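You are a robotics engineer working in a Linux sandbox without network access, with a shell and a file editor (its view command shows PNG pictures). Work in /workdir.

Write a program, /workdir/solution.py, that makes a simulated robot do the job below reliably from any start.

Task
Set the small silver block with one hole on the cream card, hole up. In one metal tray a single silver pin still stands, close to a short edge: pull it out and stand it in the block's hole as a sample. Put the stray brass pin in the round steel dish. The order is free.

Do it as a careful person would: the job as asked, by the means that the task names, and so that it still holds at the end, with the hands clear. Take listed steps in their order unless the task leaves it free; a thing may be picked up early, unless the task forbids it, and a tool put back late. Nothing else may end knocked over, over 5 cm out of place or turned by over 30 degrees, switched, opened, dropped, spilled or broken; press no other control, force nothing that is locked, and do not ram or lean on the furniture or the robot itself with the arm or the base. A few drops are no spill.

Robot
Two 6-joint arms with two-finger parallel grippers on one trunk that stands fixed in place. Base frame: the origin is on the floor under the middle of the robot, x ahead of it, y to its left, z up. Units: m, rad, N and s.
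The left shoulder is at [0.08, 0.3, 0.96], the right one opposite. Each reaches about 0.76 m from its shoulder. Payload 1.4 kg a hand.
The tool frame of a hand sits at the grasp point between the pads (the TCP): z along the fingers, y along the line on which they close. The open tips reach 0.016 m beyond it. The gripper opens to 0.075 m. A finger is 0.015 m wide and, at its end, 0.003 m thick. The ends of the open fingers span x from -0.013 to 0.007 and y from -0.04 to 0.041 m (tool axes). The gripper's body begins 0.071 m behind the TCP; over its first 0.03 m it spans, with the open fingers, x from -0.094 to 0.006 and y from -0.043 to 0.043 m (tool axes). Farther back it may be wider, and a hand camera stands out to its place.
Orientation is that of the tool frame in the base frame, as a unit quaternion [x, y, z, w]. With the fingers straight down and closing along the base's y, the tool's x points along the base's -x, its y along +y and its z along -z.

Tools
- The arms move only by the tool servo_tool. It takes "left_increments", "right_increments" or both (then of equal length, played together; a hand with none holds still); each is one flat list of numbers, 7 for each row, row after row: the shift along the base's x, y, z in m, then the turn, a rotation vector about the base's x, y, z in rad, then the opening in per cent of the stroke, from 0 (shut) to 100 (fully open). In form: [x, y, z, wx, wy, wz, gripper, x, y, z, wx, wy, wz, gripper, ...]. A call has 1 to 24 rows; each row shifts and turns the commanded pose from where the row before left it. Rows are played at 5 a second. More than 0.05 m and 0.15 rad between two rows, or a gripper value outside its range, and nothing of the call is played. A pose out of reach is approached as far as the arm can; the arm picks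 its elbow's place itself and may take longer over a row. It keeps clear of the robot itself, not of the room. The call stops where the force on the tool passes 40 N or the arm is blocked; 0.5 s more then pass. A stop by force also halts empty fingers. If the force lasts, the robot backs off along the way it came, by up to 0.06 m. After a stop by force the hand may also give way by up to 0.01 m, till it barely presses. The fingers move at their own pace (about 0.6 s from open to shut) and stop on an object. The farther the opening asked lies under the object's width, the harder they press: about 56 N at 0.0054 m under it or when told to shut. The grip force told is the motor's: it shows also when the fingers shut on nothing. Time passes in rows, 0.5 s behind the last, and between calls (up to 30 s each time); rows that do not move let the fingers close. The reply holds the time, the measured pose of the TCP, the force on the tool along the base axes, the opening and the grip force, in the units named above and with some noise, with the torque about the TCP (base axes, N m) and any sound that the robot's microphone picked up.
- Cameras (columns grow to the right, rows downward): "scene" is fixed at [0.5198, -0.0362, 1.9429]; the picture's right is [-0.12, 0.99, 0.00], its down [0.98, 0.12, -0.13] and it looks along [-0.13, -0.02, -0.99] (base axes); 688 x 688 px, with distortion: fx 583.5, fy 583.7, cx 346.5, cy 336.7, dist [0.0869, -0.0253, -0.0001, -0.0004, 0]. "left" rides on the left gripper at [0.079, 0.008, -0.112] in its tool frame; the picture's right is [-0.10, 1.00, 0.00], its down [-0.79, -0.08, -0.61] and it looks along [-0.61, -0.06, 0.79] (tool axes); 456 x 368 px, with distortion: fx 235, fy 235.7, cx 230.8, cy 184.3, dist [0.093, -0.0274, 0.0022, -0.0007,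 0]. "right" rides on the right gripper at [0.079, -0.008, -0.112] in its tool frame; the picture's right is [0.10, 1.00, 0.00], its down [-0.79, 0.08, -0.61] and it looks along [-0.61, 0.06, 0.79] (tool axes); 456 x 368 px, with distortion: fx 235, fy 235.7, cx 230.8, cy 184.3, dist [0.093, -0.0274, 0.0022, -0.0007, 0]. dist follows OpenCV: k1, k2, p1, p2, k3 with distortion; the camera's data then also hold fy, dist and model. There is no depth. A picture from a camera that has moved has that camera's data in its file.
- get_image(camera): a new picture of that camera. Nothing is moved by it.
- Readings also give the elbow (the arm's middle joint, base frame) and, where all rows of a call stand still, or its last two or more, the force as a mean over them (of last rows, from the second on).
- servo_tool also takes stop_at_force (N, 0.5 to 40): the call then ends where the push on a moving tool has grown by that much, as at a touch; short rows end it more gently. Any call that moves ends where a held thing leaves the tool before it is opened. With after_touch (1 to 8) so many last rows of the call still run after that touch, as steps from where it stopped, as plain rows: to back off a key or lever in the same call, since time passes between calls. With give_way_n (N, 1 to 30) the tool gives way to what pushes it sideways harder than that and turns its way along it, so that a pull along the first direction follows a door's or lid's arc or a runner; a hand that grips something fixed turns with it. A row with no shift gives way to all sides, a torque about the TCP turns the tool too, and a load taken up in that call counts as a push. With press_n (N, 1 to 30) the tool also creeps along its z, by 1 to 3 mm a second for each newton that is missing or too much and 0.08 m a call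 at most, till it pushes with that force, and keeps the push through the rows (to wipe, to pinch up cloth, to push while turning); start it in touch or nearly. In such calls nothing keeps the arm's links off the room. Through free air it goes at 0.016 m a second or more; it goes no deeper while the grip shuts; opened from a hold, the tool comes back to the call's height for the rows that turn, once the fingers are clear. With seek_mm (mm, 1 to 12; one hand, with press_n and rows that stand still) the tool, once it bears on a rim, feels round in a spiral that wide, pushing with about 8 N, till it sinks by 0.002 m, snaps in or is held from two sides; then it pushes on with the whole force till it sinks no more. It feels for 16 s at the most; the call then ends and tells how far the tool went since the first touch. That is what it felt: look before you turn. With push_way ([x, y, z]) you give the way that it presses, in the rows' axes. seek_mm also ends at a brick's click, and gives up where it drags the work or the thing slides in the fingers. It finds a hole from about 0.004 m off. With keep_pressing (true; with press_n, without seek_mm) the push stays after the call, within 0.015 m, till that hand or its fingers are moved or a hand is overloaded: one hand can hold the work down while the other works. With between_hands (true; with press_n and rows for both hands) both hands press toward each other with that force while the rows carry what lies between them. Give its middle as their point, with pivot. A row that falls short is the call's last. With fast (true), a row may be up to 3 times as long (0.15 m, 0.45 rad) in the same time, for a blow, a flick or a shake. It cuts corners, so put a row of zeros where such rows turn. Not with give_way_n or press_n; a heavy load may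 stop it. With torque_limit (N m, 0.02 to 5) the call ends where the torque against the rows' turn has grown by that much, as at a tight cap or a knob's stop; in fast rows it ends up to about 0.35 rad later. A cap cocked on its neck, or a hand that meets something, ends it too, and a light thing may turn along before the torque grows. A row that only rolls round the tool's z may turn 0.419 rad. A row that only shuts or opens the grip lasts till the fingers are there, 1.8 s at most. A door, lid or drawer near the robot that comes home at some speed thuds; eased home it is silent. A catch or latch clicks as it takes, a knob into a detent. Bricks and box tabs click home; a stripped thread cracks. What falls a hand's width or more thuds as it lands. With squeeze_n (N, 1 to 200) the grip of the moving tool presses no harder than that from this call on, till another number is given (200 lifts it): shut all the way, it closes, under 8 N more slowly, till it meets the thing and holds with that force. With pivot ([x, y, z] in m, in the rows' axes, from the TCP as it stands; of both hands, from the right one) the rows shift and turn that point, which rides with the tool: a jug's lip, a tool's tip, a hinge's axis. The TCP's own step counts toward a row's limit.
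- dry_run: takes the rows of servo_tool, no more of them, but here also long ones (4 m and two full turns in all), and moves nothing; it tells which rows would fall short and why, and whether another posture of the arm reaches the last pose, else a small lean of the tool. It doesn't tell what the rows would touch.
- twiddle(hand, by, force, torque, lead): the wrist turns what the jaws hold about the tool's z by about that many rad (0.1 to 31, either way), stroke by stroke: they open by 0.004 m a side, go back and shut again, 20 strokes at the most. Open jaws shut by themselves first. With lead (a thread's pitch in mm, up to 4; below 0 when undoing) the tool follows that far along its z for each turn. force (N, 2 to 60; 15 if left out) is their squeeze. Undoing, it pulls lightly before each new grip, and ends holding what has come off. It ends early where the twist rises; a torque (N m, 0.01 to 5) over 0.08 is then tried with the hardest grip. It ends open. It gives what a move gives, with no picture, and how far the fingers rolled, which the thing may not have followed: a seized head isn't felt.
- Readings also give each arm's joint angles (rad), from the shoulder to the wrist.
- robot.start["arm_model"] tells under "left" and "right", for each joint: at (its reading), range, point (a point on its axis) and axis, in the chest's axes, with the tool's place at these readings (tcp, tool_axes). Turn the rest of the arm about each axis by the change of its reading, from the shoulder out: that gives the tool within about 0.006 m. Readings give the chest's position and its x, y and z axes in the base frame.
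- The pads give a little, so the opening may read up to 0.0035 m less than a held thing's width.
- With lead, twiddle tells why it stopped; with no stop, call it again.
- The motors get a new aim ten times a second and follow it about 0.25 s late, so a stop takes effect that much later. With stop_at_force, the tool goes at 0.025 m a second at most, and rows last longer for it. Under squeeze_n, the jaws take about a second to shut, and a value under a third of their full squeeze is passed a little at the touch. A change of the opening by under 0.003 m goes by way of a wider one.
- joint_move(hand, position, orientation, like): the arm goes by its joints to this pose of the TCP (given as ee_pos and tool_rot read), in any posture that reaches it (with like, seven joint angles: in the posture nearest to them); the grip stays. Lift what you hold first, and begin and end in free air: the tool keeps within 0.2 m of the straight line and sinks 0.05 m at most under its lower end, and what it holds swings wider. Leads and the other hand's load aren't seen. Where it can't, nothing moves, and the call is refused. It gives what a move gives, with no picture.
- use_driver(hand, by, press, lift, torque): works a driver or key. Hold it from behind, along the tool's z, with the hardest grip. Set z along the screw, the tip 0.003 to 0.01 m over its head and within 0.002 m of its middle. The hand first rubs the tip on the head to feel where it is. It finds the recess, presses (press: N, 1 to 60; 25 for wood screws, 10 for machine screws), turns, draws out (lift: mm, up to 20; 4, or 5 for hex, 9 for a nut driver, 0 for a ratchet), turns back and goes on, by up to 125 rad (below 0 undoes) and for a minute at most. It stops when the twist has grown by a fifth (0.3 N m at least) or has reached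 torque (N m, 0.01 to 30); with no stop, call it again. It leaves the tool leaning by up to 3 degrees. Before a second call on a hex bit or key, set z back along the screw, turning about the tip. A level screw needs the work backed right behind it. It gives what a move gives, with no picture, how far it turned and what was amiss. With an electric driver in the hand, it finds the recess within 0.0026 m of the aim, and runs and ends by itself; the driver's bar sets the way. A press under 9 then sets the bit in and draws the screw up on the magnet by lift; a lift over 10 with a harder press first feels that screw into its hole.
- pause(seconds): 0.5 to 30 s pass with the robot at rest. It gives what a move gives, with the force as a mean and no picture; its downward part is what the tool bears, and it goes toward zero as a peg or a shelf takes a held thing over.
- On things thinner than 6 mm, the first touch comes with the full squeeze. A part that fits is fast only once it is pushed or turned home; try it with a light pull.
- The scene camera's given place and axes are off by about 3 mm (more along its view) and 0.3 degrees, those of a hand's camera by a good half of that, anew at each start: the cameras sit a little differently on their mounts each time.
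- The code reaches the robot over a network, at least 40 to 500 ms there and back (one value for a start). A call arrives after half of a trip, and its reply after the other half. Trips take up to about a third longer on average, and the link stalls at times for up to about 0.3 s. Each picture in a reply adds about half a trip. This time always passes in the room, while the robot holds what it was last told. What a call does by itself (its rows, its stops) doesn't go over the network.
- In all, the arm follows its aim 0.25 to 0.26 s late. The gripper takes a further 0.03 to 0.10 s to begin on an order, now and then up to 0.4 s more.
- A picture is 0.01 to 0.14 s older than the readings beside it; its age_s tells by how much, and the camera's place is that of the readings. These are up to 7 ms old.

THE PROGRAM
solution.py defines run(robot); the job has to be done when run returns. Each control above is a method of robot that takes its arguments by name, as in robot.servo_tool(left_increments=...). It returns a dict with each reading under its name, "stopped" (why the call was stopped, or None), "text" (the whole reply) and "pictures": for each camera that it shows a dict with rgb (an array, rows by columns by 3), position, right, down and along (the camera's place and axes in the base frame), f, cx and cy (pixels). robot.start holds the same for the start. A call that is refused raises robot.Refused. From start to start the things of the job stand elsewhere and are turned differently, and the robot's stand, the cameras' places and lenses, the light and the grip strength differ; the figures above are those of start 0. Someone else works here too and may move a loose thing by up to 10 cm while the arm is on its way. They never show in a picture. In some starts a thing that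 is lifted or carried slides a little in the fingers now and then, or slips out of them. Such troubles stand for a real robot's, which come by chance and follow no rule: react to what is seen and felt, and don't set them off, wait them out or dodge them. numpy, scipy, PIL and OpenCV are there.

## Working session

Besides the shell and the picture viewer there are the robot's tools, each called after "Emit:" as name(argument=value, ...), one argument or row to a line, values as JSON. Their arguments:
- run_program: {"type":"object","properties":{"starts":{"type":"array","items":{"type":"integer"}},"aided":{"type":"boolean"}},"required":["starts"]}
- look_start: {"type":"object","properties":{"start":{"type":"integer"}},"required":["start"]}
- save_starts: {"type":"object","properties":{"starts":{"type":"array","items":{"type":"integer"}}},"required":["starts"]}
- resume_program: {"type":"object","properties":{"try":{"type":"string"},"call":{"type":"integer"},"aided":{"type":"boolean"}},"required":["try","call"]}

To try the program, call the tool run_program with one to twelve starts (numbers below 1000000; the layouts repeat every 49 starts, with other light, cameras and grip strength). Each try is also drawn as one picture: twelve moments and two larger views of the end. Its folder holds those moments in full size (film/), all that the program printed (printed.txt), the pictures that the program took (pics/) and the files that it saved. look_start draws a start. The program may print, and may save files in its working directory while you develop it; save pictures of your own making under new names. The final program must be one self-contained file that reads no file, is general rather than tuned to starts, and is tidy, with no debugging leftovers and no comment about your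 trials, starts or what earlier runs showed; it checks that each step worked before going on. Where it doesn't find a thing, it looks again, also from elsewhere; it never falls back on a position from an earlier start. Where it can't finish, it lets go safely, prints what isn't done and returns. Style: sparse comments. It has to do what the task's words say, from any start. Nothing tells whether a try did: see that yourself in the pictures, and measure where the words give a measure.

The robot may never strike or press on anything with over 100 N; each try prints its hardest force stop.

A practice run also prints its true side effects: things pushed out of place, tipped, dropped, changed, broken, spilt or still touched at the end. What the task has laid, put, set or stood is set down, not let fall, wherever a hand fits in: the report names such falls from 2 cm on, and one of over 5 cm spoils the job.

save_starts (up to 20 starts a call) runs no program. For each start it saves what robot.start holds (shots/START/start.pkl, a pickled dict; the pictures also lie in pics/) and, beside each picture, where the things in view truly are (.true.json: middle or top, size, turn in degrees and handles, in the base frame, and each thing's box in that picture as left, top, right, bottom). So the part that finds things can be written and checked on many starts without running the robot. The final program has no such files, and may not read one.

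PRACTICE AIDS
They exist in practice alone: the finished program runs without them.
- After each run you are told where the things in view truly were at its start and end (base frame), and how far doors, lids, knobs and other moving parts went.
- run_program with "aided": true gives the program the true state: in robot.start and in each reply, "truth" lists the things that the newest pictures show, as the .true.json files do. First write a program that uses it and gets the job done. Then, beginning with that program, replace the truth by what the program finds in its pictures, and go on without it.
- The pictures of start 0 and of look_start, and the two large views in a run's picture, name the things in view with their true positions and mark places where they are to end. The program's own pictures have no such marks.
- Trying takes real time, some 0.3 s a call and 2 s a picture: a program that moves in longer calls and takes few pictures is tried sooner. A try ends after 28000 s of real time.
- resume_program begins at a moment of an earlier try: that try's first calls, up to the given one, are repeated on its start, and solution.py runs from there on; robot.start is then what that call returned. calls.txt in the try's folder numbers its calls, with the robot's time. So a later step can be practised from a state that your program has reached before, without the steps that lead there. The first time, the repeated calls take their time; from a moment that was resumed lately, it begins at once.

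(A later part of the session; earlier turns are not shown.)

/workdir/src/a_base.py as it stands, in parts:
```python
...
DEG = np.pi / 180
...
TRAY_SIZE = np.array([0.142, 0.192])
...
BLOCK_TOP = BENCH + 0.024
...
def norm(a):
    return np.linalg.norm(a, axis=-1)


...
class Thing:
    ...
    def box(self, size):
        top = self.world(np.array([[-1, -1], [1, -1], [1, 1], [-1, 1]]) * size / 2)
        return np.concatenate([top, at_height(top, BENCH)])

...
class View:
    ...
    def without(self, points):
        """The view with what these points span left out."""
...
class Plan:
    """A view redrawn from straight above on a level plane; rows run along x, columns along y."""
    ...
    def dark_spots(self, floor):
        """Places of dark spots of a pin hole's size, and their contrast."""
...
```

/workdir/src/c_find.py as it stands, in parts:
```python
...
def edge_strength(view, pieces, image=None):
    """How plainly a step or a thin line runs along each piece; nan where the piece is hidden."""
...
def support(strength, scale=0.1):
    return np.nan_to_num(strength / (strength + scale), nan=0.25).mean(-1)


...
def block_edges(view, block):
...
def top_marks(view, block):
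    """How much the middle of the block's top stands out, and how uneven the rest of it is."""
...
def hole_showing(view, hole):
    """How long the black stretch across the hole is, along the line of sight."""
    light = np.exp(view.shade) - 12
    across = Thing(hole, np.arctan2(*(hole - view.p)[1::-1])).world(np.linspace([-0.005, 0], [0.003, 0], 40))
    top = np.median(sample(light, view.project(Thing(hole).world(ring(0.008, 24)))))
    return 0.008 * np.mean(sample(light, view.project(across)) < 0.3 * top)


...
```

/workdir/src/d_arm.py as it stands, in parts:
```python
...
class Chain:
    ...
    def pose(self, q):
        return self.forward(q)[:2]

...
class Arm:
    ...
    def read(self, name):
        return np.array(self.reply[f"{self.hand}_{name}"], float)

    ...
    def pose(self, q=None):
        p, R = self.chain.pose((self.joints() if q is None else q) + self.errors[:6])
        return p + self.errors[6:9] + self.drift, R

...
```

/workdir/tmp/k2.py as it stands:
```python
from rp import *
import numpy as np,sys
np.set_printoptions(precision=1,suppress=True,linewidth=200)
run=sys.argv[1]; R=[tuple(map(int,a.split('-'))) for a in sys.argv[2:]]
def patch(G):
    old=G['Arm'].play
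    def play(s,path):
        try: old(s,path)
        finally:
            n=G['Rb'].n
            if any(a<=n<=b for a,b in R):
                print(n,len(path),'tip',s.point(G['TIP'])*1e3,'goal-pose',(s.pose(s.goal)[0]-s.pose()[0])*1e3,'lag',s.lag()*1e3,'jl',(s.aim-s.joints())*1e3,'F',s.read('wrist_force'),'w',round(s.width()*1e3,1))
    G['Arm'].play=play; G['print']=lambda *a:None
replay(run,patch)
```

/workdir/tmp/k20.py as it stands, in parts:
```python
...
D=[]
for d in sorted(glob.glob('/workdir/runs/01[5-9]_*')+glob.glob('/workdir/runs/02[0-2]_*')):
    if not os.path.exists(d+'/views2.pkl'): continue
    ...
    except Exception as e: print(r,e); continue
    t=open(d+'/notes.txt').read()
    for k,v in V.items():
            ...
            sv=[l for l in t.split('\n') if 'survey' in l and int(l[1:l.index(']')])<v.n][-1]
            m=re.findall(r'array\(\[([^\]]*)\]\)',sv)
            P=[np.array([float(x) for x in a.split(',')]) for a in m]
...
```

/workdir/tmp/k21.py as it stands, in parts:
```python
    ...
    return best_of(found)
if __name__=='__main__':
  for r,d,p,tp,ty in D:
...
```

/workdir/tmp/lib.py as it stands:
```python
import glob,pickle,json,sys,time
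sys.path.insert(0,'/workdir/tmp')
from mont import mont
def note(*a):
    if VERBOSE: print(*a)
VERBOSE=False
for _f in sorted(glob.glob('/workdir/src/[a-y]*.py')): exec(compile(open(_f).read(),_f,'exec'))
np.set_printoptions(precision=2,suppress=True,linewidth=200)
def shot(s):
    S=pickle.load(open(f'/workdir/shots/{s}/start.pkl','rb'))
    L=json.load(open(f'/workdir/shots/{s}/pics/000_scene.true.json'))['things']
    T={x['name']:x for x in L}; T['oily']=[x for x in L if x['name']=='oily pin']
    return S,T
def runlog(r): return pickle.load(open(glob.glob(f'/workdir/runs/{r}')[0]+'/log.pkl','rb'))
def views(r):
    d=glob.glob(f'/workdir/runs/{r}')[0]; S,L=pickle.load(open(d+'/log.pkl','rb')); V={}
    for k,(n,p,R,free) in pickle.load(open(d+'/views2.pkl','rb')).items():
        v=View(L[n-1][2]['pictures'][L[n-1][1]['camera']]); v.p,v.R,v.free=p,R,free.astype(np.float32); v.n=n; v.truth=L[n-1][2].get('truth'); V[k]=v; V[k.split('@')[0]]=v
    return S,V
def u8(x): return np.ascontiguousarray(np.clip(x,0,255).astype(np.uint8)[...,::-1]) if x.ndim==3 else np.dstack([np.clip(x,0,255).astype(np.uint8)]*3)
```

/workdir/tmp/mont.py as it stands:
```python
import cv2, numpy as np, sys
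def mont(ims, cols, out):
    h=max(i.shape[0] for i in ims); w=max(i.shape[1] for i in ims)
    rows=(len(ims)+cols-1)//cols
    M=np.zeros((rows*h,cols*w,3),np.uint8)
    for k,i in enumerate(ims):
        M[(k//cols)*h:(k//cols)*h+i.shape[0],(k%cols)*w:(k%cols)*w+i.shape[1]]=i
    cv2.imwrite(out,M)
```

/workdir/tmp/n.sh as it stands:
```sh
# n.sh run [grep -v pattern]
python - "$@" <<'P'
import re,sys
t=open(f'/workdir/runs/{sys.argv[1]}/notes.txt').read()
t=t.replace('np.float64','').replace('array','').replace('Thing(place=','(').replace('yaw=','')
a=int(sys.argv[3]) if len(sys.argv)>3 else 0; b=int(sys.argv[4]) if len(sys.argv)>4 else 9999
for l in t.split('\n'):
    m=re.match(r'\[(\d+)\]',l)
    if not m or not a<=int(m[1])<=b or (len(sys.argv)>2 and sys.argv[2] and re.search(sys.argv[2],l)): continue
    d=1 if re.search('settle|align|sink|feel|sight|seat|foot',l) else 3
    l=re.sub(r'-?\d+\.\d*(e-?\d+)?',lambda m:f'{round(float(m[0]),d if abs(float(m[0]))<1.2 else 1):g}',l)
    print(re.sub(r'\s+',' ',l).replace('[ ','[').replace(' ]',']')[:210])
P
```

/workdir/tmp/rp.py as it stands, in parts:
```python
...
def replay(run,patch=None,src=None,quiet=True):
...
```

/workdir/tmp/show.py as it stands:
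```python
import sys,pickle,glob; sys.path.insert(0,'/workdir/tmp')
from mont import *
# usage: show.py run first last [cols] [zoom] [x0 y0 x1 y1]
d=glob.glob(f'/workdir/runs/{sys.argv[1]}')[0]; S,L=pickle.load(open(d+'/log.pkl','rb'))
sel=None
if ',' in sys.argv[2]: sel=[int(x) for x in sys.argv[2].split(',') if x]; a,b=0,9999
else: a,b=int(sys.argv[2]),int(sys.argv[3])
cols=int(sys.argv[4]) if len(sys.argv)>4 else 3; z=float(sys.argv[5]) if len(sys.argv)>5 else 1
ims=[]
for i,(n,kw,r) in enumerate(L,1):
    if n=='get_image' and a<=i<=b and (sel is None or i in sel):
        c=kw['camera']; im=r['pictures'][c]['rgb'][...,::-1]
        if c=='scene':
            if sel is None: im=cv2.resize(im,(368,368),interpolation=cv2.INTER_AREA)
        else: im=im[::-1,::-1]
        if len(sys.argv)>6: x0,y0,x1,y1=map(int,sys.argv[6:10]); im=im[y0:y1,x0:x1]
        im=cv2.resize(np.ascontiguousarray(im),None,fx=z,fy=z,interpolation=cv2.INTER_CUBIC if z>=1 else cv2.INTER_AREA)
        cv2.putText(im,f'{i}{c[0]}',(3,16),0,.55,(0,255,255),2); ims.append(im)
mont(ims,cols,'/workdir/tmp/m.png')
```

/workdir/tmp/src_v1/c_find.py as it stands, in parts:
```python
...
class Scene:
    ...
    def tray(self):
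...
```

```bash
cd /workdir; python tmp/sum.py 023; sh tmp/n.sh 023_start207 'settle|feel|seat |lying|sight' 0 110; sh tmp/n.sh 023_start211 'settle|feel|seat |lying|sight|sink' 60 200
```

```text
start207 m-1,2,-0; pin -1,1; dish -19,-57; [28] TROUBLE the dish is not where it was; pin -0,-0; dish 1,-1; NOMOUNT 0,0,0; m-2,2,0; pin 0.15/0.07; tilt 34; [130] TROUBLE the block is not where it was; tilt 28; feel n=12 from 8.4,-0.5 to -1.7,0.0,-0.3 show 0.0 seat -0 -1 -1 -1; feel n=15 from 10.6,0.3 to -3.7,0.2,-1.5 show 0.0 seat -2 -8 -13 -20; block NONE; [261] TROUBLE the block is not where it was; block -1,4; [286] survey ..x..; [287] survey ..x..; [290] survey ..x..; [293] survey ..x..; [299] survey ..x..; [301] survey ..x..; [303] survey ..x..; [306] survey ..x..; [315] survey ..x..; block -2,5; empty 0.0; block 0,4; empty 0.0
start208 m-2,-2,1; pin 0,1; dish 68,-33; [26] TROUBLE the dish is not where it was; pin 0,0; dish 10,5; m-2,-1,0; pin 0.20/0.06; tilt 34; feel n=8 from 7.4,-0.0 to -0.2,-0.4,-0.4 show 0.0 seat -2 -9 -14 -20; block NONE; [143] TROUBLE the block is not where it was; block -4,-0; block -6,-3; empty 0.0
start209 m-1,1,3; pin -0,0; dish 36,22; [28] TROUBLE the dish is not where it was; pin -1,-0; dish -4,3; m-1,-1,1; pin 0.21/0.10; tilt 36; feel n=11 from 9.8,-0.3 to -2.4,-0.0,-1.2 show 0.0 seat -1 -4 -9 -13 -17; block -33,-2; [147] TROUBLE the block is not where it was; block -0,1; block -1,1
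start210 m-2,-0,2; pin -0,1; [24] TROUBLE the left hand has missed its grip; pin -1,-0; dish -4,1; m-6,2,3; pin 0.21/0.10; tilt 28; [109] TROUBLE the block is not where it was; tilt 28; feel n=12 from 7.6,-0.1 to -3.5,0.6,0.0 show 0.0 seat -0 -0 -0 -0; feel n=14 from 12.9,-0.0 to -2.4,0.1,0.4 show 0.2 seat -0 -1 -1 -1; feel n=19 from 10.5,0.2 to -2.7,-0.4,0.5 show 0.2 seat -3 -10 -18; block NONE; [288] TROUBLE the block is not where it was; block -0,5; block -5,3; empty 0.0
start211 m-2,1,1; pin -0,0; dish 71,39; [26] TROUBLE the dish is not where it was; pin -0,-0; dish -2,3; m-2,-1,0; pin 0.18/0.05; tilt 34; [112] TROUBLE the block is not where it was; tilt 28; [152] TROUBLE the block is not where it was; tilt 28; [190] TROUBLE the block is not where it was; tilt 28; [230] TROUBLE the block is not where it was; tilt 28; [272] TROUBLE the block is not where it was; block NONE; [277] TROUBLE the block is not where it was; [279] TROUBLE the silver pin stands loose on the block; [280] TROUBLE the silver pin stands loose on the block; [281] TROUBLE the silver pin stands loose on the block; [282] TROUBLE the silver pin stands loose on the block
start212 m-0,1,2; pin -0,0; dish -53,-4; [30] TROUBLE the dish is not where it was; pin 0,0; dish 1,4; NOMOUNT 0,0,0; m1,2,-2; pin 0.14/0.06; tilt 52; feel n=13 from 5.6,-0.9 to -1.9,0.2,-2.1 show 0.0 seat -7 -14 -19; empty 0.0; empty 0.2; block -7,-31; [177] TROUBLE the block is not where it was; empty 0.0; block -1,-0; [191] STOPPED time: 363.6; [191] TROUBLE the right hand has lost its hold; empty 0.0; block -2,-0; [207] TROUBLE the right hand has lost its hold; block -0,0; empty 0.0
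start213 [5] survey ..x..; [6] survey ..x..; [9] survey ..x..; [12] survey ..x..; m2,-1,-5; [20] survey ..x..; [22] survey ..x..; [24] survey ..x..; [26] survey ..x..; m-1,-1,1; [35] survey ..x..; [37] survey ..x..; pin -1,1; dish NONE; [61] TROUBLE the dish is not where it was; [77] survey ..x..; [78] survey ..x..; [81] survey ..x..; [84] survey ..x..; [91] survey ..x..; [93] survey ..x..; [95] survey ..x..; [97] survey ..x..; [104] survey ..x..; [106] survey ..x..; pin -0,-0; dish -1,1; [147] survey ..x..; [148] survey ..x..; [151] survey ..x..; [154] survey ..x..; [161] survey ..x..; [163] survey ..x..; [165] survey ..x..; [167] survey ..x..; [174] survey ..x..; [176] survey ..x..; pin 0.17/0.06; tilt 28; feel n=11 from 8.5,0.0 to -1.4,0.0,-0.2 show 0.0 seat -3 -9 -14 -19; [244] survey ..x..; [245] survey ..x..; [248] survey ..x..; [251] survey ..x..; [259] survey ..x..; [261] survey ..x..; [263] survey ..x..; [265] survey ..x..; [273] survey ..x..; [275] survey ..x..; block NONE; [280] TROUBLE the block is not where it was; [282] survey ..x..; [283] survey ..x..; [286] survey ..x..; [289] survey ..x..; [297] survey ..x..; [299] survey ..x..; [301] survey ..x..; [303] survey ..x..; [310] survey ..x..; [312] survey ..x..; block -1,1; empty 0.0; [338] survey ..x..; [339] survey ..x..; [342] survey ..x..; [345] survey ..x..; [352] survey ..x..; [354] survey ..x..; [356] survey ..x..; [358] survey ..x..; [365] survey ..x..; [367] survey ..x..; block 0,0; [394] survey ..x..; [395] survey ..x..; [398] survey ..x..; [401] survey ..x..; [408] survey ..x..; [410] survey ..x..; [412] survey ..x..; [414] survey ..x..; [421] survey ..x..; [423] survey ..x..
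start214 m-0,-3,1; pin 0,0; dish -52,-47; [31] TROUBLE the dish is not where it was; pin 0,0; dish 2,2; m-2,1,1; pin 0.20/0.07; tilt 38; [121] TROUBLE the block is not where it was; tilt 28; feel n=11 from 4.4,-0.2 to -3.7,-0.1,-0.8 show 0.0 seat -2 -2 -5 -13 -17; block NONE; [198] TROUBLE the block is not where it was; block -1,-1; block NONE; [227] TROUBLE the block is not where it was; block NONE
[5] survey (([0.605, -0.016 , 0.919]), (-0)) (([0.532, -0.304, 0.924]), (2)) (([0.657, -0.263, 0.9]), (0.739)) (([0.685, 0.197, 0.935]), (0)) (([0.586, 0.012, 0.922]), (1.6))
[5] ASTRAY dish [4.5 66.2 0]
[7] mount True [-1.17 2.3 -0.44]
[11] grip False -69.9 50
[13] moving 1.083
[14] confirm pin [-0.736 0.622 -0]
[16] moving 1.022
[19] sink [0.3 1.2 8.8] [-0.5 -1.7 -4.3]
[20] sink [0.1 1.8 5.8] [-0.4 -2.7 -3.8]
[21] sink [-0.2 1.8 0.3] [-0.2 -3.2 -0.8]
[22] width 4.5
[25] leaning 0.015
[27] moving 5.2
[28] confirm dish [-18.8 -56.5 0]
[28] TROUBLE the dish is not where it was
[28] leaning 0.015
[29] leaning 0.03
[33] sink [2.4 3.4 23.9] [-2.9 -3.9 -7.4]
[34] sink [2.3 3.2 21.5] [-3.3 -4.2 -7.5]
[35] sink [1.4 3.1 14.8] [-2.9 -4.6 -3.3]
[36] sink [2.3 2.1 14.4] [-4.3 -4.1 -5.4]
[37] sink [3.7 1.1 14.8] [-6.2 -3.6 -8.3]
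[44] survey (([0.605, -0.016 , 0.919]), (-0.001)) (([0.532, -0.304, 0.924]), (2)) (([0.657, -0.263, 0.9]), (0.741)) (([0.679, 0.135, 0.935]), (0)) (([0.59, 0.017, 0.922]), (-1.2))
[49] grip False -70.7 52
[51] confirm pin [-0.399 -0.147 -0]
[58] sink [-1 -0.5 2.4] [-0.6 -1.5 7.6]
[59] sink [-1.4 -0.9 1.5] [0.3 -0.8 6.1]
[60] sink [-1 -0.5 1.4] [0.4 -0.8 4.7]
[61] sink [-0.1 0.3 1.9] [0.1 -1.4 2.8]
[62] sink [0.5 0.7 1.6] [-0.5 -1.9 1.2]
[63] sink [0.9 -0.1 1] [-1.2 -1.5 0.2]
[64] sink [1.1 0.4 0.6] [-1.8 -1.9 -0.4]
[65] sink [0.8 -0.3 -1.4] [-2 -1.4 0.6]
[66] width 4.2
[71] confirm dish [0.569 -0.893 0]
[74] sink [0.4 -0.1 22.1] [-1.5 -1.5 -2.6]
[75] sink [0.2 0.4 18.1] [-1.5 -1.9 -2.6]
[76] sink [-1 -0.5 10.6] [-0.5 -1.2 0.8]
[77] sink [-0.5 1.2 8.8] [-0.5 -2.7 -1.3]
[78] sink [0.2 -0.2 6.9] [-1 -1.8 -3.4]
[79] sink [0.5 -0.9 5] [-1.4 -1 -5.5]
[80] sink [1.1 -0.6 4.1] [-2.3 -0.8 -8.6]
[81] sink [0.3 0.1 -3.4] [-2.1 -1.2 -5.1]
[87] survey (([0.605, -0.016 , 0.919]), (0)) (([0.532, -0.304, 0.924]), (2)) (([0.657, -0.263, 0.9]), (0.742)) (([0.679, 0.135, 0.935]), (0)) (([0.685, 0.126 , 0.903]), (-0.408))
[87] ASTRAY block [-4.7 59.9 0]
[89] mount False [0 0 0]
[91] mount True [-2.2 1.9 0.25]
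[95] moving 1.5
[96] pin? (np.int64(3), np.int64(1)) [0.047 0.057 0.067 0.151] [0.241 0.205 0.02 0.219]
[96] tilt 34
[102] confirm tray [0 0 0]
[103] width 4.8
[104] foot [17.2 0.2 35.3]
[109] sink [-1.1 -0.1 45.7] [1.6 0.1 1.8]
[110] sink [-0.3 -0.2 45] [1.3 0.2 0]
[60] confirm dish [-1.6 2.5 0]
[72] survey (([0.525, 0.121, 0.919]), (0.002)) (([0.364, -0.099, 0.924]), (0.803)) (([0.624, -0.057, 0.9]), (2.2)) (([0.542, 0.322, 0.935]), (0)) (([0.545, 0.329, 0.903]), (-0.579))
[72] ASTRAY block [77.4 -1.05 0]
[74] mount True [-1.9 -0.97 0.38]
[76] moving 1.3
[79] pin? (np.int64(3), np.int64(1)) [0.045 0.046 0.055 0.18] [0.231 0.129 0.213 0.155]
[79] tilt 34
[83] confirm tray [0 0 0]
[84] width 4.8
[85] foot [19.1 0.2 38.5]
[112] TROUBLE the block is not where it was
[115] survey (([0.525, 0.121, 0.919]), (0.002)) (([0.364, -0.099, 0.924]), (0.815)) (([0.624, -0.057, 0.9]), (2.2)) (([0.542, 0.322, 0.935]), (0)) (([0.545, 0.329, 0.903]), (-0.576))
[124] moving 2.4
[127] tilt 28
[134] width 4.8
[135] foot [15.6 -0.9 39]
[152] TROUBLE the block is not where it was
[155] survey (([0.525, 0.121, 0.919]), (0.003)) (([0.364, -0.099, 0.924]), (0.816)) (([0.624, -0.057, 0.9]), (2.2)) (([0.542, 0.322, 0.935]), (0)) (([0.545 , 0.329, 0.903]), (-0.577))
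[165] tilt 28
[171] width 4.8
[172] foot [15.3 -1.1 37.1]
[190] TROUBLE the block is not where it was
[193] survey (([0.525, 0.121, 0.919]), (0.002)) (([0.364, -0.099, 0.924]), (0.814)) (([0.624, -0.057, 0.9]), (2.2)) (([0.542, 0.322, 0.935]), (0)) (([0.545 , 0.329, 0.903]), (-0.581))
```

```bash
cd /workdir; cat tmp/rp.py; cd tmp; python k2.py 023_start207 22-32 | cut -c1-120; cd ..; sh tmp/n.sh 023_start211 'settle|feel|seat |lying|sight' 85 152 | cut -c1-100; grep -n get_image runs/023_start211/calls.txt | awk '$1+0>=85 && $1+0<=140 {printf "%s ",$1}'
```

```text
# offline replay of a run's own solution with hooks
import pickle,sys,io,os
def replay(run,patch=None,src=None,quiet=True):
    d=f'/workdir/runs/{run}'; S,L=pickle.load(open(d+'/log.pkl','rb'))
    G={'__name__':'sol'}; import types; m=types.ModuleType('sol'); sys.modules['sol']=m; G=m.__dict__
    exec(compile(open(src or d+'/solution.py').read(),'sol','exec'),G)
    class End(BaseException): pass
    class Rb:
        start=S; n=0
        class Refused(Exception): pass
        def __getattr__(s,name):
            def g(**kw):
                if Rb.n>=len(L) or L[Rb.n][0]!=name: raise End
                Rb.n+=1; return L[Rb.n-1][2]
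            return g
    G['note']=(lambda *a:None) if quiet else (lambda *a:print(f'[{Rb.n}]',*a)); G['note_view']=lambda *a:None; G['note_truth']=lambda *a:None; G['Rb']=Rb
    if patch: patch(G)
    try: G['_run'](Rb())
    except End: print('ended at',Rb.n)
    return G
22 2 tip [586.   13.3 921.6] goal-pose [-0.3 -2.7 -1.3] lag [-0.3 -2.7 -1.3] jl [ 4.2  4.  -1.2 -5.1 -0.1  3.7] F [-3.4 
23 4 tip [586.4  13.9 933. ] goal-pose [-0.4 -1.8  0.8] lag [-0.4 -1.8  0.8] jl [ 2.4  0.3 -1.9 -1.2 -2.3 -0.1] F [-5.9 
24 7 tip [579.7  27.9 954.7] goal-pose [ 0.2  0.3 15.1] lag [ 0.2  0.3 15.1] jl [ -3.6 -24.3  -0.9  -2.6 -12.6  -3.5] F 
25 14 tip [655.6 182.7 973.9] goal-pose [ 1.2  1.5 -3.8] lag [ 1.2  1.5 -3.8] jl [-2.4  7.6 -0.3 -3.3  3.3  8. ] F [-9.2
26 8 tip [688.6 263.3 964.3] goal-pose [ 3.3 -0.5  5.6] lag [ 3.3 -0.5  5.6] jl [ -0.6 -23.7  39.7 -43.   -5.2  -2.5] F 
29 1 tip [689.6 263.9 968.4] goal-pose [-0.8 -0.6  1.3] lag [-0.8 -0.6  1.3] jl [  1.  -24.1  44.3 -24.4  -0.    0.8] F 
30 24 tip [587.7  17.6 974.4] goal-pose [-1.2 -4.5 -4.2] lag [-1.2 -4.5 -4.2] jl [  5.7  26.5 -36.   19.9  -9.2  -6.8] F
31 15 tip [588.4  17.2 932.7] goal-pose [-2.3 -3.9 -7. ] lag [-2.3 -3.9 -7. ] jl [ 7.7  9.5  5.3 -4.2  1.4  2.4] F [ 1.2
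32 12 tip [588.4  17.3 932.3] goal-pose [-2.3 -4.  -6.6] lag [-2.3 -4.  -6.6] jl [ 7.9 10.2  2.5 -2.2  1.5  2.6] F [0.8 
[85] foot [19.1 0.2 38.5]
[90] sink [-0 0.6 46.4] [0.5 -0.8 1.1]
[91] sink [0.8 0.8 45.6] [-0.3 -1.2 -0.6]
[92] sink [-0.1 -0 42.3] [0.2 -0.8 0.2]
[93] sink [0.6 0.5 40.9] [-0.5 -1.3 -0.9]
[94] sink [-0 0.1 37.4] [-0.2 -1.2 0.2]
[95] sink [0.4 0.6 35.8] [-0.6 -1.8 -0.8]
[96] sink [-0.3 -0.6 32.6] [-0 -0.8 -0.1]
[97] sink [0.3 0.1 31.6] [-0.5 -1.3 -1.6]
[98] sink [-0.1 0 29.6] [-0.2 -1.2 -2.1]
[99] sink [-0.3 -0.3 26.7] [-0 -1 -1.7]
[100] sink [0 0.2 25.4] [-0.2 -1.2 -2.9]
[101] sink [0.1 0.2 23.9] [-0.2 -1.3 -3.9]
[102] sink [-0.2 -0.3 21.1] [0 -0.9 -3.6]
[103] sink [0 0.4 19.9] [-0.1 -1.5 -4.9]
[104] sink [-0.4 0.1 18.1] [0.3 -1.4 -5.6]
[105] sink [1 0.5 17.1] [-0.9 -1.9 -7]
[106] sink [-0.2 0 13.8] [-0.2 -1.6 -6.3]
[107] sink [-0.8 -0.4 11.1] [0.5 -1.2 -6.1]
[108] sink [-0.4 -0.1 8.9] [0.4 -1.3 -6.4]
[109] sink [0.4 -0.1 6.9] [-0.1 -1.2 -6.9]
[110] sink [1.7 0.8 6.8] [-1.6 -2.1 -9.3]
[112] TROUBLE the block is not where it was
[115] survey (([0.525, 0.121, 0.919]), (0.002)) (([0.364, -0.099, 0.924]), (0.815)) (([0.624, -0.057
[124] moving 2.4
[127] tilt 28
[134] width 4.8
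[135] foot [15.6 -0.9 39]
[140] sink [0.2 0.6 46] [-0.6 -1.1 1.5]
[141] sink [0.2 0.1 44.2] [-0.7 -0.9 0.8]
[142] sink [-0.1 0.6 41.6] [-0.5 -1.4 0.9]
[143] sink [-1.1 0.5 39.9] [0.6 -1.7 0.1]
[144] sink [0.2 0.6 38.9] [-0.2 -2 -1.4]
[145] sink [0.2 0.2 36.6] [-0.3 -1.9 -1.6]
[146] sink [-0.4 0 35.1] [0.1 -1.9 -2.6]
[147] sink [-0 -0.1 32.6] [-0 -1.7 -2.6]
[148] sink [0.1 -0.1 31.3] [-0.1 -1.6 -3.8]
[149] sink [-0.1 0.3 30.1] [0.1 -2 -5.1]
[150] sink [0.7 0.9 29.5] [-0.7 -2.7 -7]
[152] TROUBLE the block is not where it was
85:85 88:88 89:89 115:115 117:117 119:119 124:124 125:125 127:127 129:129 131:131 133:133 135:135 138:138 139:139 
```

```bash
cd /workdir/tmp; cat > k23.py <<'E'
from rp import *
import numpy as np,sys
np.set_printoptions(precision=2,suppress=True,linewidth=200)
run=sys.argv[1]; N=int(sys.argv[2])
def patch(G):
    old=G['Arm'].play
    def play(s,path):
        if G['Rb'].n==N-1:
            print(s.chain.limits.T, s.chain.straight)
            for q in path[::2]:
                p,R=s.pose(q); print(q,np.round((p+R@G['TIP'])*1e3),np.round((p+R@s.mount)*1e3))
        old(s,path)
        if G['Rb'].n==N: print(s.reply['text'][:600])
    G['Arm'].play=play; G['print']=lambda *a:None
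replay(run,patch)
E
python k23.py 023_start207 30; sed -n 28,33p ../runs/023_start207/calls.txt; ls ../runs/023_start207/film
```

```text
[[-2.58 -1.54  0.03 -1.54  0.03 -2.06]
 [ 3.02  2.06  3.05  1.54  3.11  2.06]] 0.2400316861786247
[0.05 1.   0.51 0.84 1.52 0.07] [687. 259. 970.] [ 545.  279. 1002.]
[0.07 0.93 0.65 0.77 1.47 0.02] [680. 240. 970.] [ 539.  272. 1002.]
[ 0.1   0.87  0.75  0.72  1.41 -0.03] [671. 217. 970.] [ 534.  264. 1001.]
[ 0.12  0.84  0.82  0.69  1.35 -0.08] [662. 195. 970.] [ 531.  256. 1000.]
[ 0.15  0.82  0.86  0.68  1.29 -0.14] [653. 172. 970.] [529. 246. 999.]
[ 0.17  0.8   0.88  0.68  1.23 -0.19] [643. 149. 970.] [528. 236. 999.]
[ 0.2   0.8   0.88  0.7   1.17 -0.25] [634. 126. 970.] [528. 225. 998.]
[ 0.23  0.81  0.86  0.72  1.11 -0.31] [625. 103. 970.] [530. 213. 997.]
[ 0.25  0.83  0.83  0.76  1.06 -0.37] [615.  81. 970.] [532. 200. 997.]
[ 0.28  0.87  0.76  0.82  1.   -0.43] [606.  58. 970.] [536. 186. 996.]
[ 0.31  0.92  0.66  0.89  0.95 -0.5 ] [596.  36. 970.] [540. 170. 995.]
[ 0.34  0.99  0.53  0.99  0.91 -0.56] [588.  17. 970.] [544. 155. 995.]
time: 55.9
left_ee_pos: [0.581, 0.028, 0.9844]
left_tool_rot: [0.483, 0.764, -0.271, 0.331]
left_wrist_force: [-9.1, 2.3, -1.5]
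left_moment: [-0.01, -0.01, 0.01]
left_opening: 0.0045
left_finger_force: 56.7
left_joint angles: [0.339, 0.981, 0.0, 0.527, 0.991, 0.913, -0.562]
left_elbow: [0.286, 0.22, 1.1071]
right_ee_pos: [0.1937, -0.5331, 1.0292]
right_tool_rot: [0.492, 0.861, -0.064, 0.111]
right_wrist_force: [-1.0, 0.6, -0.5]
right_moment: [0.03, 0.06, 0.0]
right_opening: 0.075
right_finger_force: 0.0
right_joint angles: [-1.049, -0.066, 0.0, 1.679, 1.271, 1.571, -0.01]
right_elbow: [0.0611,
28 49.3 s get_image
29 50.5 s servo_tool
30 55.9 s servo_tool
31 59.5 s servo_tool
32 62.5 s servo_tool
33 63.4 s servo_tool
00_0s.png
01_35s.png
02_79s.png
03_104s.png
04_155s.png
05_198s.png
06_274s.png
07_379s.png
08_467s.png
09_504s.png
10_562s.png
11_612s.png
```

```bash
cd /workdir; sed -n 33,45p runs/023_start207/calls.txt; cat > solution.py <<'E'
def run(robot):
    r = robot.get_image(camera="scene")
    print(r["time"], [(t["name"], t["centre"]) for t in r.get("truth", []) if "dish" in t["name"]])
E
```

```text
33 63.4 s servo_tool
34 64.4 s servo_tool
35 65.3 s servo_tool
36 66.3 s servo_tool
37 67.4 s servo_tool
38 69.0 s servo_tool
39 70.2 s servo_tool
40 72.7 s servo_tool
41 73.9 s servo_tool
42 79.3 s servo_tool
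43 80.4 s servo_tool
44 80.5 s get_image
45 86.7 s servo_tool
```

Emit:
resume_program(
  try="023_start207",
  call=30,
  aided=true,
)

```text
start 207: the program crashed; ended at 56 s after 1 calls; force stops 0; side effects: dish was pushed out of place; brass pin is still touched; picture: runs/024_start207/film.png
truly, at the start (base frame, m): sample stand middle [0.527, -0.307, 0.912], turned 113.0 degrees; route card middle [0.651, -0.266, 0.9], turned -138.0 degrees; marked pin middle [0.565, -0.094, 0.923], turned -131.0 degrees; sample stand hole top [0.527, -0.307, 0.904], turned 113.0 degrees; brass pin middle [0.58, 0.01, 0.922], turned 0.0 degrees; steel dish middle [0.678, 0.191, 0.918], turned -43.0 degrees; oily pin middle [0.668, 0.18, 0.907], turned 44.0 degrees; oily pin middle [0.688, 0.201, 0.907], turned 50.0 degrees; outfeed pin tray middle [0.6, -0.02, 0.909], turned -90.0 degrees
truly, at the end (base frame, m): sample stand middle [0.527, -0.307, 0.912], turned 113.0 degrees; route card middle [0.651, -0.266, 0.9], turned -138.0 degrees; marked pin middle [0.565, -0.094, 0.923], turned -131.0 degrees; sample stand hole top [0.527, -0.307, 0.904], turned 113.0 degrees; steel dish middle [0.673, 0.13, 0.918], turned -20.0 degrees; outfeed pin tray middle [0.6, -0.02, 0.909], turned -90.0 degrees; oily pin middle [0.676, 0.137, 0.907], turned 73.0 degrees
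Traceback (most recent call last):
  File "solution.py", line 3, in run
    print(r["time"], [(t["name"], t["centre"]) for t in r.get("truth", []) if "dish" in t["name"]])
          ~^^^^^^^^
KeyError: 'time'
```

```bash
cd /workdir; cat > solution.py <<'E'
import pickle
def run(robot):
    S, L = pickle.load(open('/workdir/runs/023_start207/log.pkl', 'rb'))
    rows = L[29][1]['left_increments']
    def tell(cam="scene"):
        r = robot.get_image(camera=cam)
        print([(t["name"], t["centre"]) for t in r.get("truth", []) if "dish" in t["name"]])
    tell()
    for a in range(0, 24, 4):
        r = robot.servo_tool(left_increments=rows[7 * a:7 * a + 28]); print(r["time"], r["left_ee_pos"], r["text"][-120:]); tell()
E
```

```text
(no output)
```

Emit:
resume_program(
  try="023_start207",
  call=29,
  aided=true,
)

```text
start 207: the program ran to its end; ended at 59 s after 13 calls; force stops 0; side effects: brass pin is still touched; picture: runs/025_start207/film.png
truly, at the start (base frame, m): sample stand middle [0.527, -0.307, 0.912], turned 113.0 degrees; route card middle [0.651, -0.266, 0.9], turned -138.0 degrees; marked pin middle [0.565, -0.094, 0.923], turned -131.0 degrees; sample stand hole top [0.527, -0.307, 0.904], turned 113.0 degrees; brass pin middle [0.58, 0.01, 0.922], turned 0.0 degrees; steel dish middle [0.678, 0.191, 0.918], turned -43.0 degrees; oily pin middle [0.668, 0.18, 0.907], turned 44.0 degrees; oily pin middle [0.688, 0.201, 0.907], turned 50.0 degrees; outfeed pin tray middle [0.6, -0.02, 0.909], turned -90.0 degrees
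truly, at the end (base frame, m): sample stand middle [0.527, -0.307, 0.912], turned 113.0 degrees; route card middle [0.651, -0.266, 0.9], turned -138.0 degrees; marked pin middle [0.565, -0.094, 0.923], turned -131.0 degrees; sample stand hole top [0.527, -0.307, 0.904], turned 113.0 degrees; steel dish middle [0.676, 0.183, 0.918], turned -39.0 degrees; outfeed pin tray middle [0.6, -0.02, 0.909], turned -90.0 degrees; oily pin middle [0.664, 0.169, 0.907], turned 48.0 degrees; oily pin middle [0.686, 0.196, 0.907], turned -126.0 degrees
[('steel dish', [0.678, 0.191, 0.918])]
52.0 [0.6684, 0.2338, 0.9659] : [2.094, -2.094]
chest position: [0.0, -0.0002, 0.9601]
chest axes: [[1.0, 0.0, 0.0], [0.0, 1.0, 0.0], [0.0, 0.0, 1.0]]
[('steel dish', [0.676, 0.183, 0.918])]
53.5 [0.6515, 0.1897, 0.964] f: [1.92, -2.094]
chest position: [0.0, -0.0002, 0.9601]
chest axes: [[1.0, 0.0, 0.0], [0.0, 1.0, 0.0], [0.0, 0.0, 1.0]]
[('steel dish', [0.676, 0.183, 0.918])]
54.9 [0.6334, 0.1453, 0.9683] : [1.745, -2.269]
chest position: [0.0, -0.0002, 0.9601]
chest axes: [[1.0, 0.0, 0.0], [0.0, 1.0, 0.0], [0.0, 0.0, 1.0]]
[]
56.3 [0.6152, 0.1018, 0.9823] : [1.745, -2.443]
chest position: [0.0, -0.0002, 0.9601]
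chest axes: [[1.0, 0.0, 0.0], [0.0, 1.0, 0.0], [0.0, 0.0, 1.0]]
[('steel dish', [0.676, 0.183, 0.918])]
57.8 [0.5954, 0.0599, 0.9832] : [1.571, -2.618]
chest position: [0.0, -0.0002, 0.9601]
chest axes: [[1.0, 0.0, 0.0], [0.0, 1.0, 0.0], [0.0, 0.0, 1.0]]
[('steel dish', [0.676, 0.183, 0.918])]
59.2 [0.5808, 0.0293, 0.9762] : [1.396, -0.175]
chest position: [0.0, -0.0002, 0.9601]
chest axes: [[1.0, 0.0, 0.0], [0.0, 1.0, 0.0], [0.0, 0.0, 1.0]]
[('steel dish', [0.676, 0.183, 0.918])]
```

```bash
cd /workdir; python tmp/show.py 023_start211 88,138,89,139 0 4 1 2>&1 | tail -3
```

```text
(no output)
```

View /workdir/tmp/m.png

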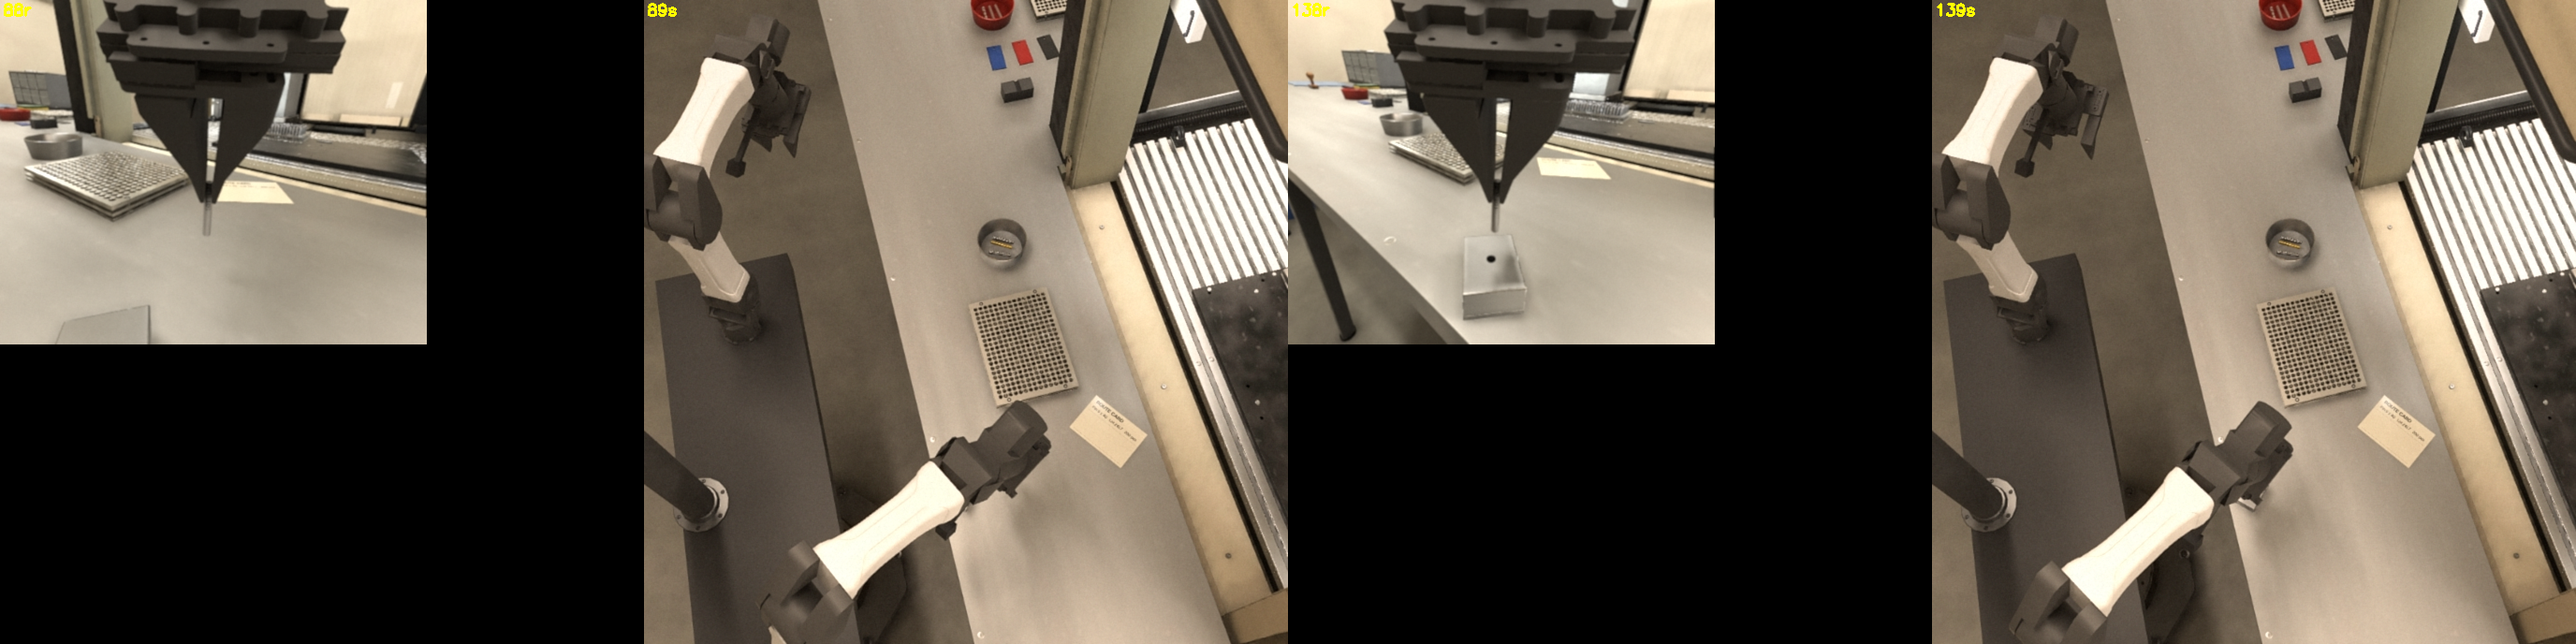

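```bash
cd /workdir/tmp; cat > k24.py <<'E'
from lib import *
import re,os
from multiprocessing import Pool
def one(d):
    out=[]
    if not os.path.exists(d+'/views2.pkl'): return out
    r=os.path.basename(d); S,V=views(r); t=open(d+'/notes.txt').read()
    for k,v in V.items():
        if k.startswith('hover@') or k.startswith('block@'):
            sv=[l for l in t.split('\n') if 'survey' in l and int(l[1:l.index(']')])<v.n][-1]
            P=[np.array([float(x) for x in a.split(',')]) for a in re.findall(r'array\(\[([^\]]*)\]\)',sv)]
            b=[p for p in P if abs(p[2]-0.924)<1e-3]
            if not b: continue
            for hole,c in zip(*Plan(v,(b[0],0.14),BLOCK_TOP,0.001).dark_spots(0.05)):
                mark,rough=top_marks(v,Thing(hole))
                if mark>0.3+2*rough:
                    sc=max(support(edge_strength(v,block_edges(v,Thing(hole,y)))) for y in np.arange(0,180,2)*DEG)
                    out.append((r,k,norm(hole-b[0]),mark,rough,sc,c,hole_showing(v,hole)))
    return out
if __name__=='__main__':
    R=sum(Pool(4).map(one,sorted(glob.glob('/workdir/runs/01[5-9]_*')+glob.glob('/workdir/runs/02[0-3]_*'))),[])
    pickle.dump(R,open('k24.pkl','wb'))
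    T=[x for x in R if x[1].startswith('hover') and x[2]<0.015]; F=[x for x in R if x[1].startswith('hover') and x[2]>=0.015]
    f=lambda x:print(x[0],x[1],'d %.0f mark %.2f rough %.3f sc %.2f c %.2f show %.1f'%(x[2]*1e3,*x[3:7],x[7]*1e3))
    print(len(T),len(F)); print('true, by margin')
    for x in sorted(T,key=lambda x:(x[3]-0.3)/x[4])[:10]: f(x)
    print('true, by score')
    for x in sorted(T,key=lambda x:x[5])[:5]: f(x)
    print('false')
    for x in sorted(F,key=lambda x:-(x[3]-0.3)/x[4])[:14]: f(x)
    print('with pin')
    for x in sorted([x for x in R if x[1].startswith('block')],key=lambda x:-x[7])[:8]: f(x)
E
nproc; time python k24.py
```

```text
2
99 465
true, by margin
017_start107 hover@88 d 3 mark 0.48 rough 0.083 sc 0.24 c 0.14 show 0.0
021_start140 hover@60 d 1 mark 1.91 rough 0.102 sc 0.54 c 0.64 show 4.2
023_start211 hover@138 d 4 mark 1.90 rough 0.100 sc 0.35 c 0.71 show 4.4
023_start211 hover@256 d 3 mark 1.89 rough 0.093 sc 0.37 c 0.67 show 4.4
023_start211 hover@214 d 4 mark 1.92 rough 0.091 sc 0.36 c 0.70 show 4.4
023_start208 hover@99 d 4 mark 1.65 rough 0.073 sc 0.49 c 0.64 show 4.8
023_start211 hover@175 d 3 mark 2.03 rough 0.092 sc 0.34 c 0.75 show 4.4
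017_start108 hover@55 d 2 mark 1.74 rough 0.069 sc 0.63 c 0.71 show 5.8
020_start126 hover@71 d 2 mark 1.96 rough 0.076 sc 0.58 c 0.74 show 4.6
022_start206 hover@87 d 1 mark 1.82 rough 0.068 sc 0.63 c 0.71 show 5.2
true, by score
017_start107 hover@88 d 3 mark 0.48 rough 0.083 sc 0.24 c 0.14 show 0.0
023_start211 hover@175 d 3 mark 2.03 rough 0.092 sc 0.34 c 0.75 show 4.4
023_start211 hover@138 d 4 mark 1.90 rough 0.100 sc 0.35 c 0.71 show 4.4
023_start211 hover@214 d 4 mark 1.92 rough 0.091 sc 0.36 c 0.70 show 4.4
023_start211 hover@256 d 3 mark 1.89 rough 0.093 sc 0.37 c 0.67 show 4.4
false
017_start107 hover@88 d 79 mark 1.86 rough 0.011 sc 0.24 c 0.67 show 6.8
021_start135 hover@55 d 94 mark 0.60 rough 0.030 sc 0.28 c 0.10 show 0.0
021_start139 hover@56 d 82 mark 1.28 rough 0.109 sc 0.25 c 0.39 show 8.0
021_start139 hover@56 d 85 mark 1.21 rough 0.138 sc 0.26 c 0.40 show 8.0
020_start127 hover@61 d 65 mark 0.74 rough 0.068 sc 0.48 c 0.23 show 0.2
023_start212 hover@113 d 41 mark 0.86 rough 0.096 sc 0.29 c 0.13 show 0.0
020_start132 hover@105 d 120 mark 0.61 rough 0.053 sc 0.45 c 0.19 show 0.0
023_start213 hover@198 d 88 mark 0.40 rough 0.017 sc 0.11 c 0.10 show 0.0
023_start211 hover@138 d 84 mark 1.10 rough 0.150 sc 0.24 c 0.28 show 4.0
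019_start112 hover@58 d 30 mark 1.04 rough 0.139 sc 0.36 c 0.20 show 0.2
017_start112 hover@74 d 30 mark 0.88 rough 0.110 sc 0.32 c 0.21 show 0.0
022_start205 hover@108 d 34 mark 0.85 rough 0.105 sc 0.28 c 0.19 show 0.0
022_start200 hover@56 d 62 mark 1.21 rough 0.171 sc 0.29 c 0.36 show 8.0
020_start126 hover@71 d 27 mark 0.61 rough 0.060 sc 0.33 c 0.18 show 0.0
with pin
020_start127 block@128 d 112 mark 1.71 rough 0.576 sc 0.45 c 0.47 show 8.0
023_start212 block@234 d 107 mark 1.57 rough 0.374 sc 0.29 c 0.35 show 7.8
020_start127 block@110 d 167 mark 1.99 rough 0.804 sc 0.60 c 0.49 show 7.6
022_start143 block@111 d 107 mark 1.19 rough 0.146 sc 0.25 c 0.39 show 7.6
023_start212 block@234 d 113 mark 1.40 rough 0.501 sc 0.27 c 0.44 show 7.6
020_start127 block@106 d 121 mark 1.97 rough 0.792 sc 0.48 c 0.48 show 7.4
020_start127 block@106 d 154 mark 1.93 rough 0.761 sc 0.48 c 0.48 show 7.4
020_start127 block@106 d 122 mark 1.68 rough 0.616 sc 0.49 c 0.33 show 7.4
real	0m34.049s
user	0m55.919s
sys	0m5.351s
```

```bash
cd /workdir/tmp; cat s2.py | head -40; ls ../shots | wc -l; cat > k25.py <<'E'
from lib import *
import re,os
from multiprocessing import Pool
def one(d):
    out=[]
    if not os.path.exists(d+'/views2.pkl'): return out
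    r=os.path.basename(d); S,V=views(r); t=open(d+'/notes.txt').read()
    k=[k for k in V if k.startswith('scene@')][0]; v=V[k]
    sv=[l for l in t.split('\n') if 'survey' in l][0]
    P=[np.array([float(x) for x in a.split(',')]) for a in re.findall(r'array\(\[([^\]]*)\]\)',sv)]
    b=[p for p in P if abs(p[2]-0.924)<1e-3]; tray=Thing(P[0],0.0); v=v.without(tray.box(TRAY_SIZE))
    for hole,c in zip(*Plan(v,(tray.place - [0.045, 0.05, 0.0], [0.235, 0.55]),BLOCK_TOP,0.001).dark_spots(0.05)):
        mark,rough=top_marks(v,Thing(hole))
        if mark>0.3+8*rough:
            sc=max(support(edge_strength(v,block_edges(v,Thing(hole,y)))) for y in np.arange(0,180,2)*DEG)
            out.append((r,norm(hole-b[0]),mark-0.3-8*rough,sc))
    return out
if __name__=='__main__':
    R=sum(Pool(2).map(one,sorted(glob.glob('/workdir/runs/01[5-9]_*')+glob.glob('/workdir/runs/02[0-3]_*'))),[])
    f=lambda x:print(x[0],'d %.0f plain %.2f sc %.2f -> %.2f'%(x[1]*1e3,x[2],x[3],x[3]+0.15*x[2]))
    for x in sorted([x for x in R if x[1]<0.01],key=lambda x:x[3])[:4]: f(x)
    for x in sorted([x for x in R if x[1]<0.01],key=lambda x:x[2])[:4]: f(x)
    for x in sorted([x for x in R if x[1]>0.01],key=lambda x:-x[3]-0.15*x[2])[:6]: f(x)
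E
python k25.py
```

```text
import lib
from lib import *
ss=[int(a) for a in sys.argv[1:]] or range(60); lib.VERBOSE=len(ss)<4
E={}
for s in ss:
    S,T=shot(s); t0=time.time(); v=View(S['pictures']['scene']); out=[]
    T['tray']={'centre':np.array(T['brass pin']['centre'])+[.02,-.03,0],'yaw':0}; T['brass pin']['yaw']=90
    e0=np.zeros(2); tray=find_tray(v,([.55,0],[.28,.45])); area=(tray.place-[.045,.05,0],[.235,.55]); w=v.without(tray.box(TRAY_SIZE))
    F=dict(tray=tray,block=find_empty_block(w,area),card=find_card(w,area),dish=find_dish(w,area),brass=find_brass(v,area,TRAY_TOP+.003))
    for a,n in(('tray','tray'),('block','sample stand'),('card','route card'),('dish','steel dish'),('brass','brass pin')):
        o=F[a]
        if o is None: out.append(a+' NONE'); continue
        e=(o.place-T[n]['centre'])[:2]*1e3-e0; y=0 if a=='dish' else wrap(o.yaw/DEG-T[n]['yaw'],180)
        if a=='tray': e0=e
        if (norm(e)>6 and a!='tray') or norm(e)>15 or abs(y)>4: out.append(f'{a} {e} {y:.0f}')
        else: E.setdefault(a,[]).append([*e,y])
    P=pins_in_dish(v,F['dish'])
    if len(P)!=2: out.append(f'oily {len(P)}')
    for t in T['oily'] if P else []:
        o=min(P,key=lambda o:norm((o.place-t['centre'])[:2]*1e3-e0)); e=(o.place-t['centre'])[:2]*1e3-e0; y=wrap(o.yaw/DEG-t['yaw']-90,180)
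        if norm(e)>6 or abs(y)>6: out.append(f'oily {e} {y:.0f}')
        else: E.setdefault('oily',[]).append([*e,y])
    if out: print(s,out)
print(time.time()-t0)
for a in E: print(a,len(E[a]),np.sqrt(np.mean(np.square(E[a]),0)))
60
017_start113 d 0 plain 0.28 sc 0.45 -> 0.49
019_start113 d 0 plain 0.28 sc 0.45 -> 0.49
021_start137 d 0 plain 0.27 sc 0.51 -> 0.55
019_start120 d 0 plain 0.76 sc 0.53 -> 0.64
017_start111 d 0 plain 0.09 sc 0.61 -> 0.62
019_start111 d 0 plain 0.09 sc 0.61 -> 0.62
021_start137 d 0 plain 0.27 sc 0.51 -> 0.55
017_start113 d 0 plain 0.28 sc 0.45 -> 0.49
020_start131 d 689 plain 0.24 sc 0.64 -> 0.67
017_start111 d 30 plain 0.40 sc 0.61 -> 0.67
019_start111 d 30 plain 0.40 sc 0.61 -> 0.67
019_start111 d 401 plain 0.39 sc 0.59 -> 0.65
017_start111 d 401 plain 0.39 sc 0.59 -> 0.65
015_start104 d 480 plain 0.02 sc 0.59 -> 0.59
```

```bash
cd /workdir; python tmp/show.py 023_start213 5,35,37,39 0 4 1 2>&1 | tail -3; sh tmp/n.sh 023_start213 'settle|feel|seat |lying|sight|sink' 36 41;  sh tmp/n.sh 023_start213 'settle|feel|seat |lying|sight|sink' 420 430
```

```text
[37] survey (([0.55, -0.115, 0.919]), (-0.001)) (([0.417, -0.289, 0.924]), (1.2)) None (([0.674, 0.123, 0.935]), (0)) (([0.531, -0.084, 0.922]), (1.6))
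[39] survey (([0.55, -0.115, 0.919]), (-0.001)) (([0.417, -0.289, 0.924]), (1.2)) (([0.531, -0.394, 0.9]), (0.466)) (([0.674, 0.123, 0.935]), (0)) (([0.531, -0.084, 0.922]), (1.6))
[40] ASTRAY dish [-51.3 -83 0]
[421] survey (([0.55, -0.115, 0.919]), (-0.001)) (([0.53, -0.4, 0.924]), (0.455)) None (([0.674, 0.123, 0.935]), (0)) (([0.683, 0.123, 0.903]), (-0.151))
[423] survey (([0.55, -0.115, 0.919]), (-0.001)) (([0.53, -0.4, 0.924]), (0.455)) None (([0.674, 0.123, 0.935]), (0)) (([0.683, 0.123, 0.903]), (-0.151))
[425] survey (([0.55, -0.115, 0.919]), (-0.001)) (([0.53, -0.4, 0.924]), (0.455)) (([0.531, -0.394, 0.9]), (0.46)) (([0.674, 0.123, 0.935]), (0)) (([0.683, 0.123, 0.903]), (-0.151))
[426] real time 719.8 cpu 37.8
```

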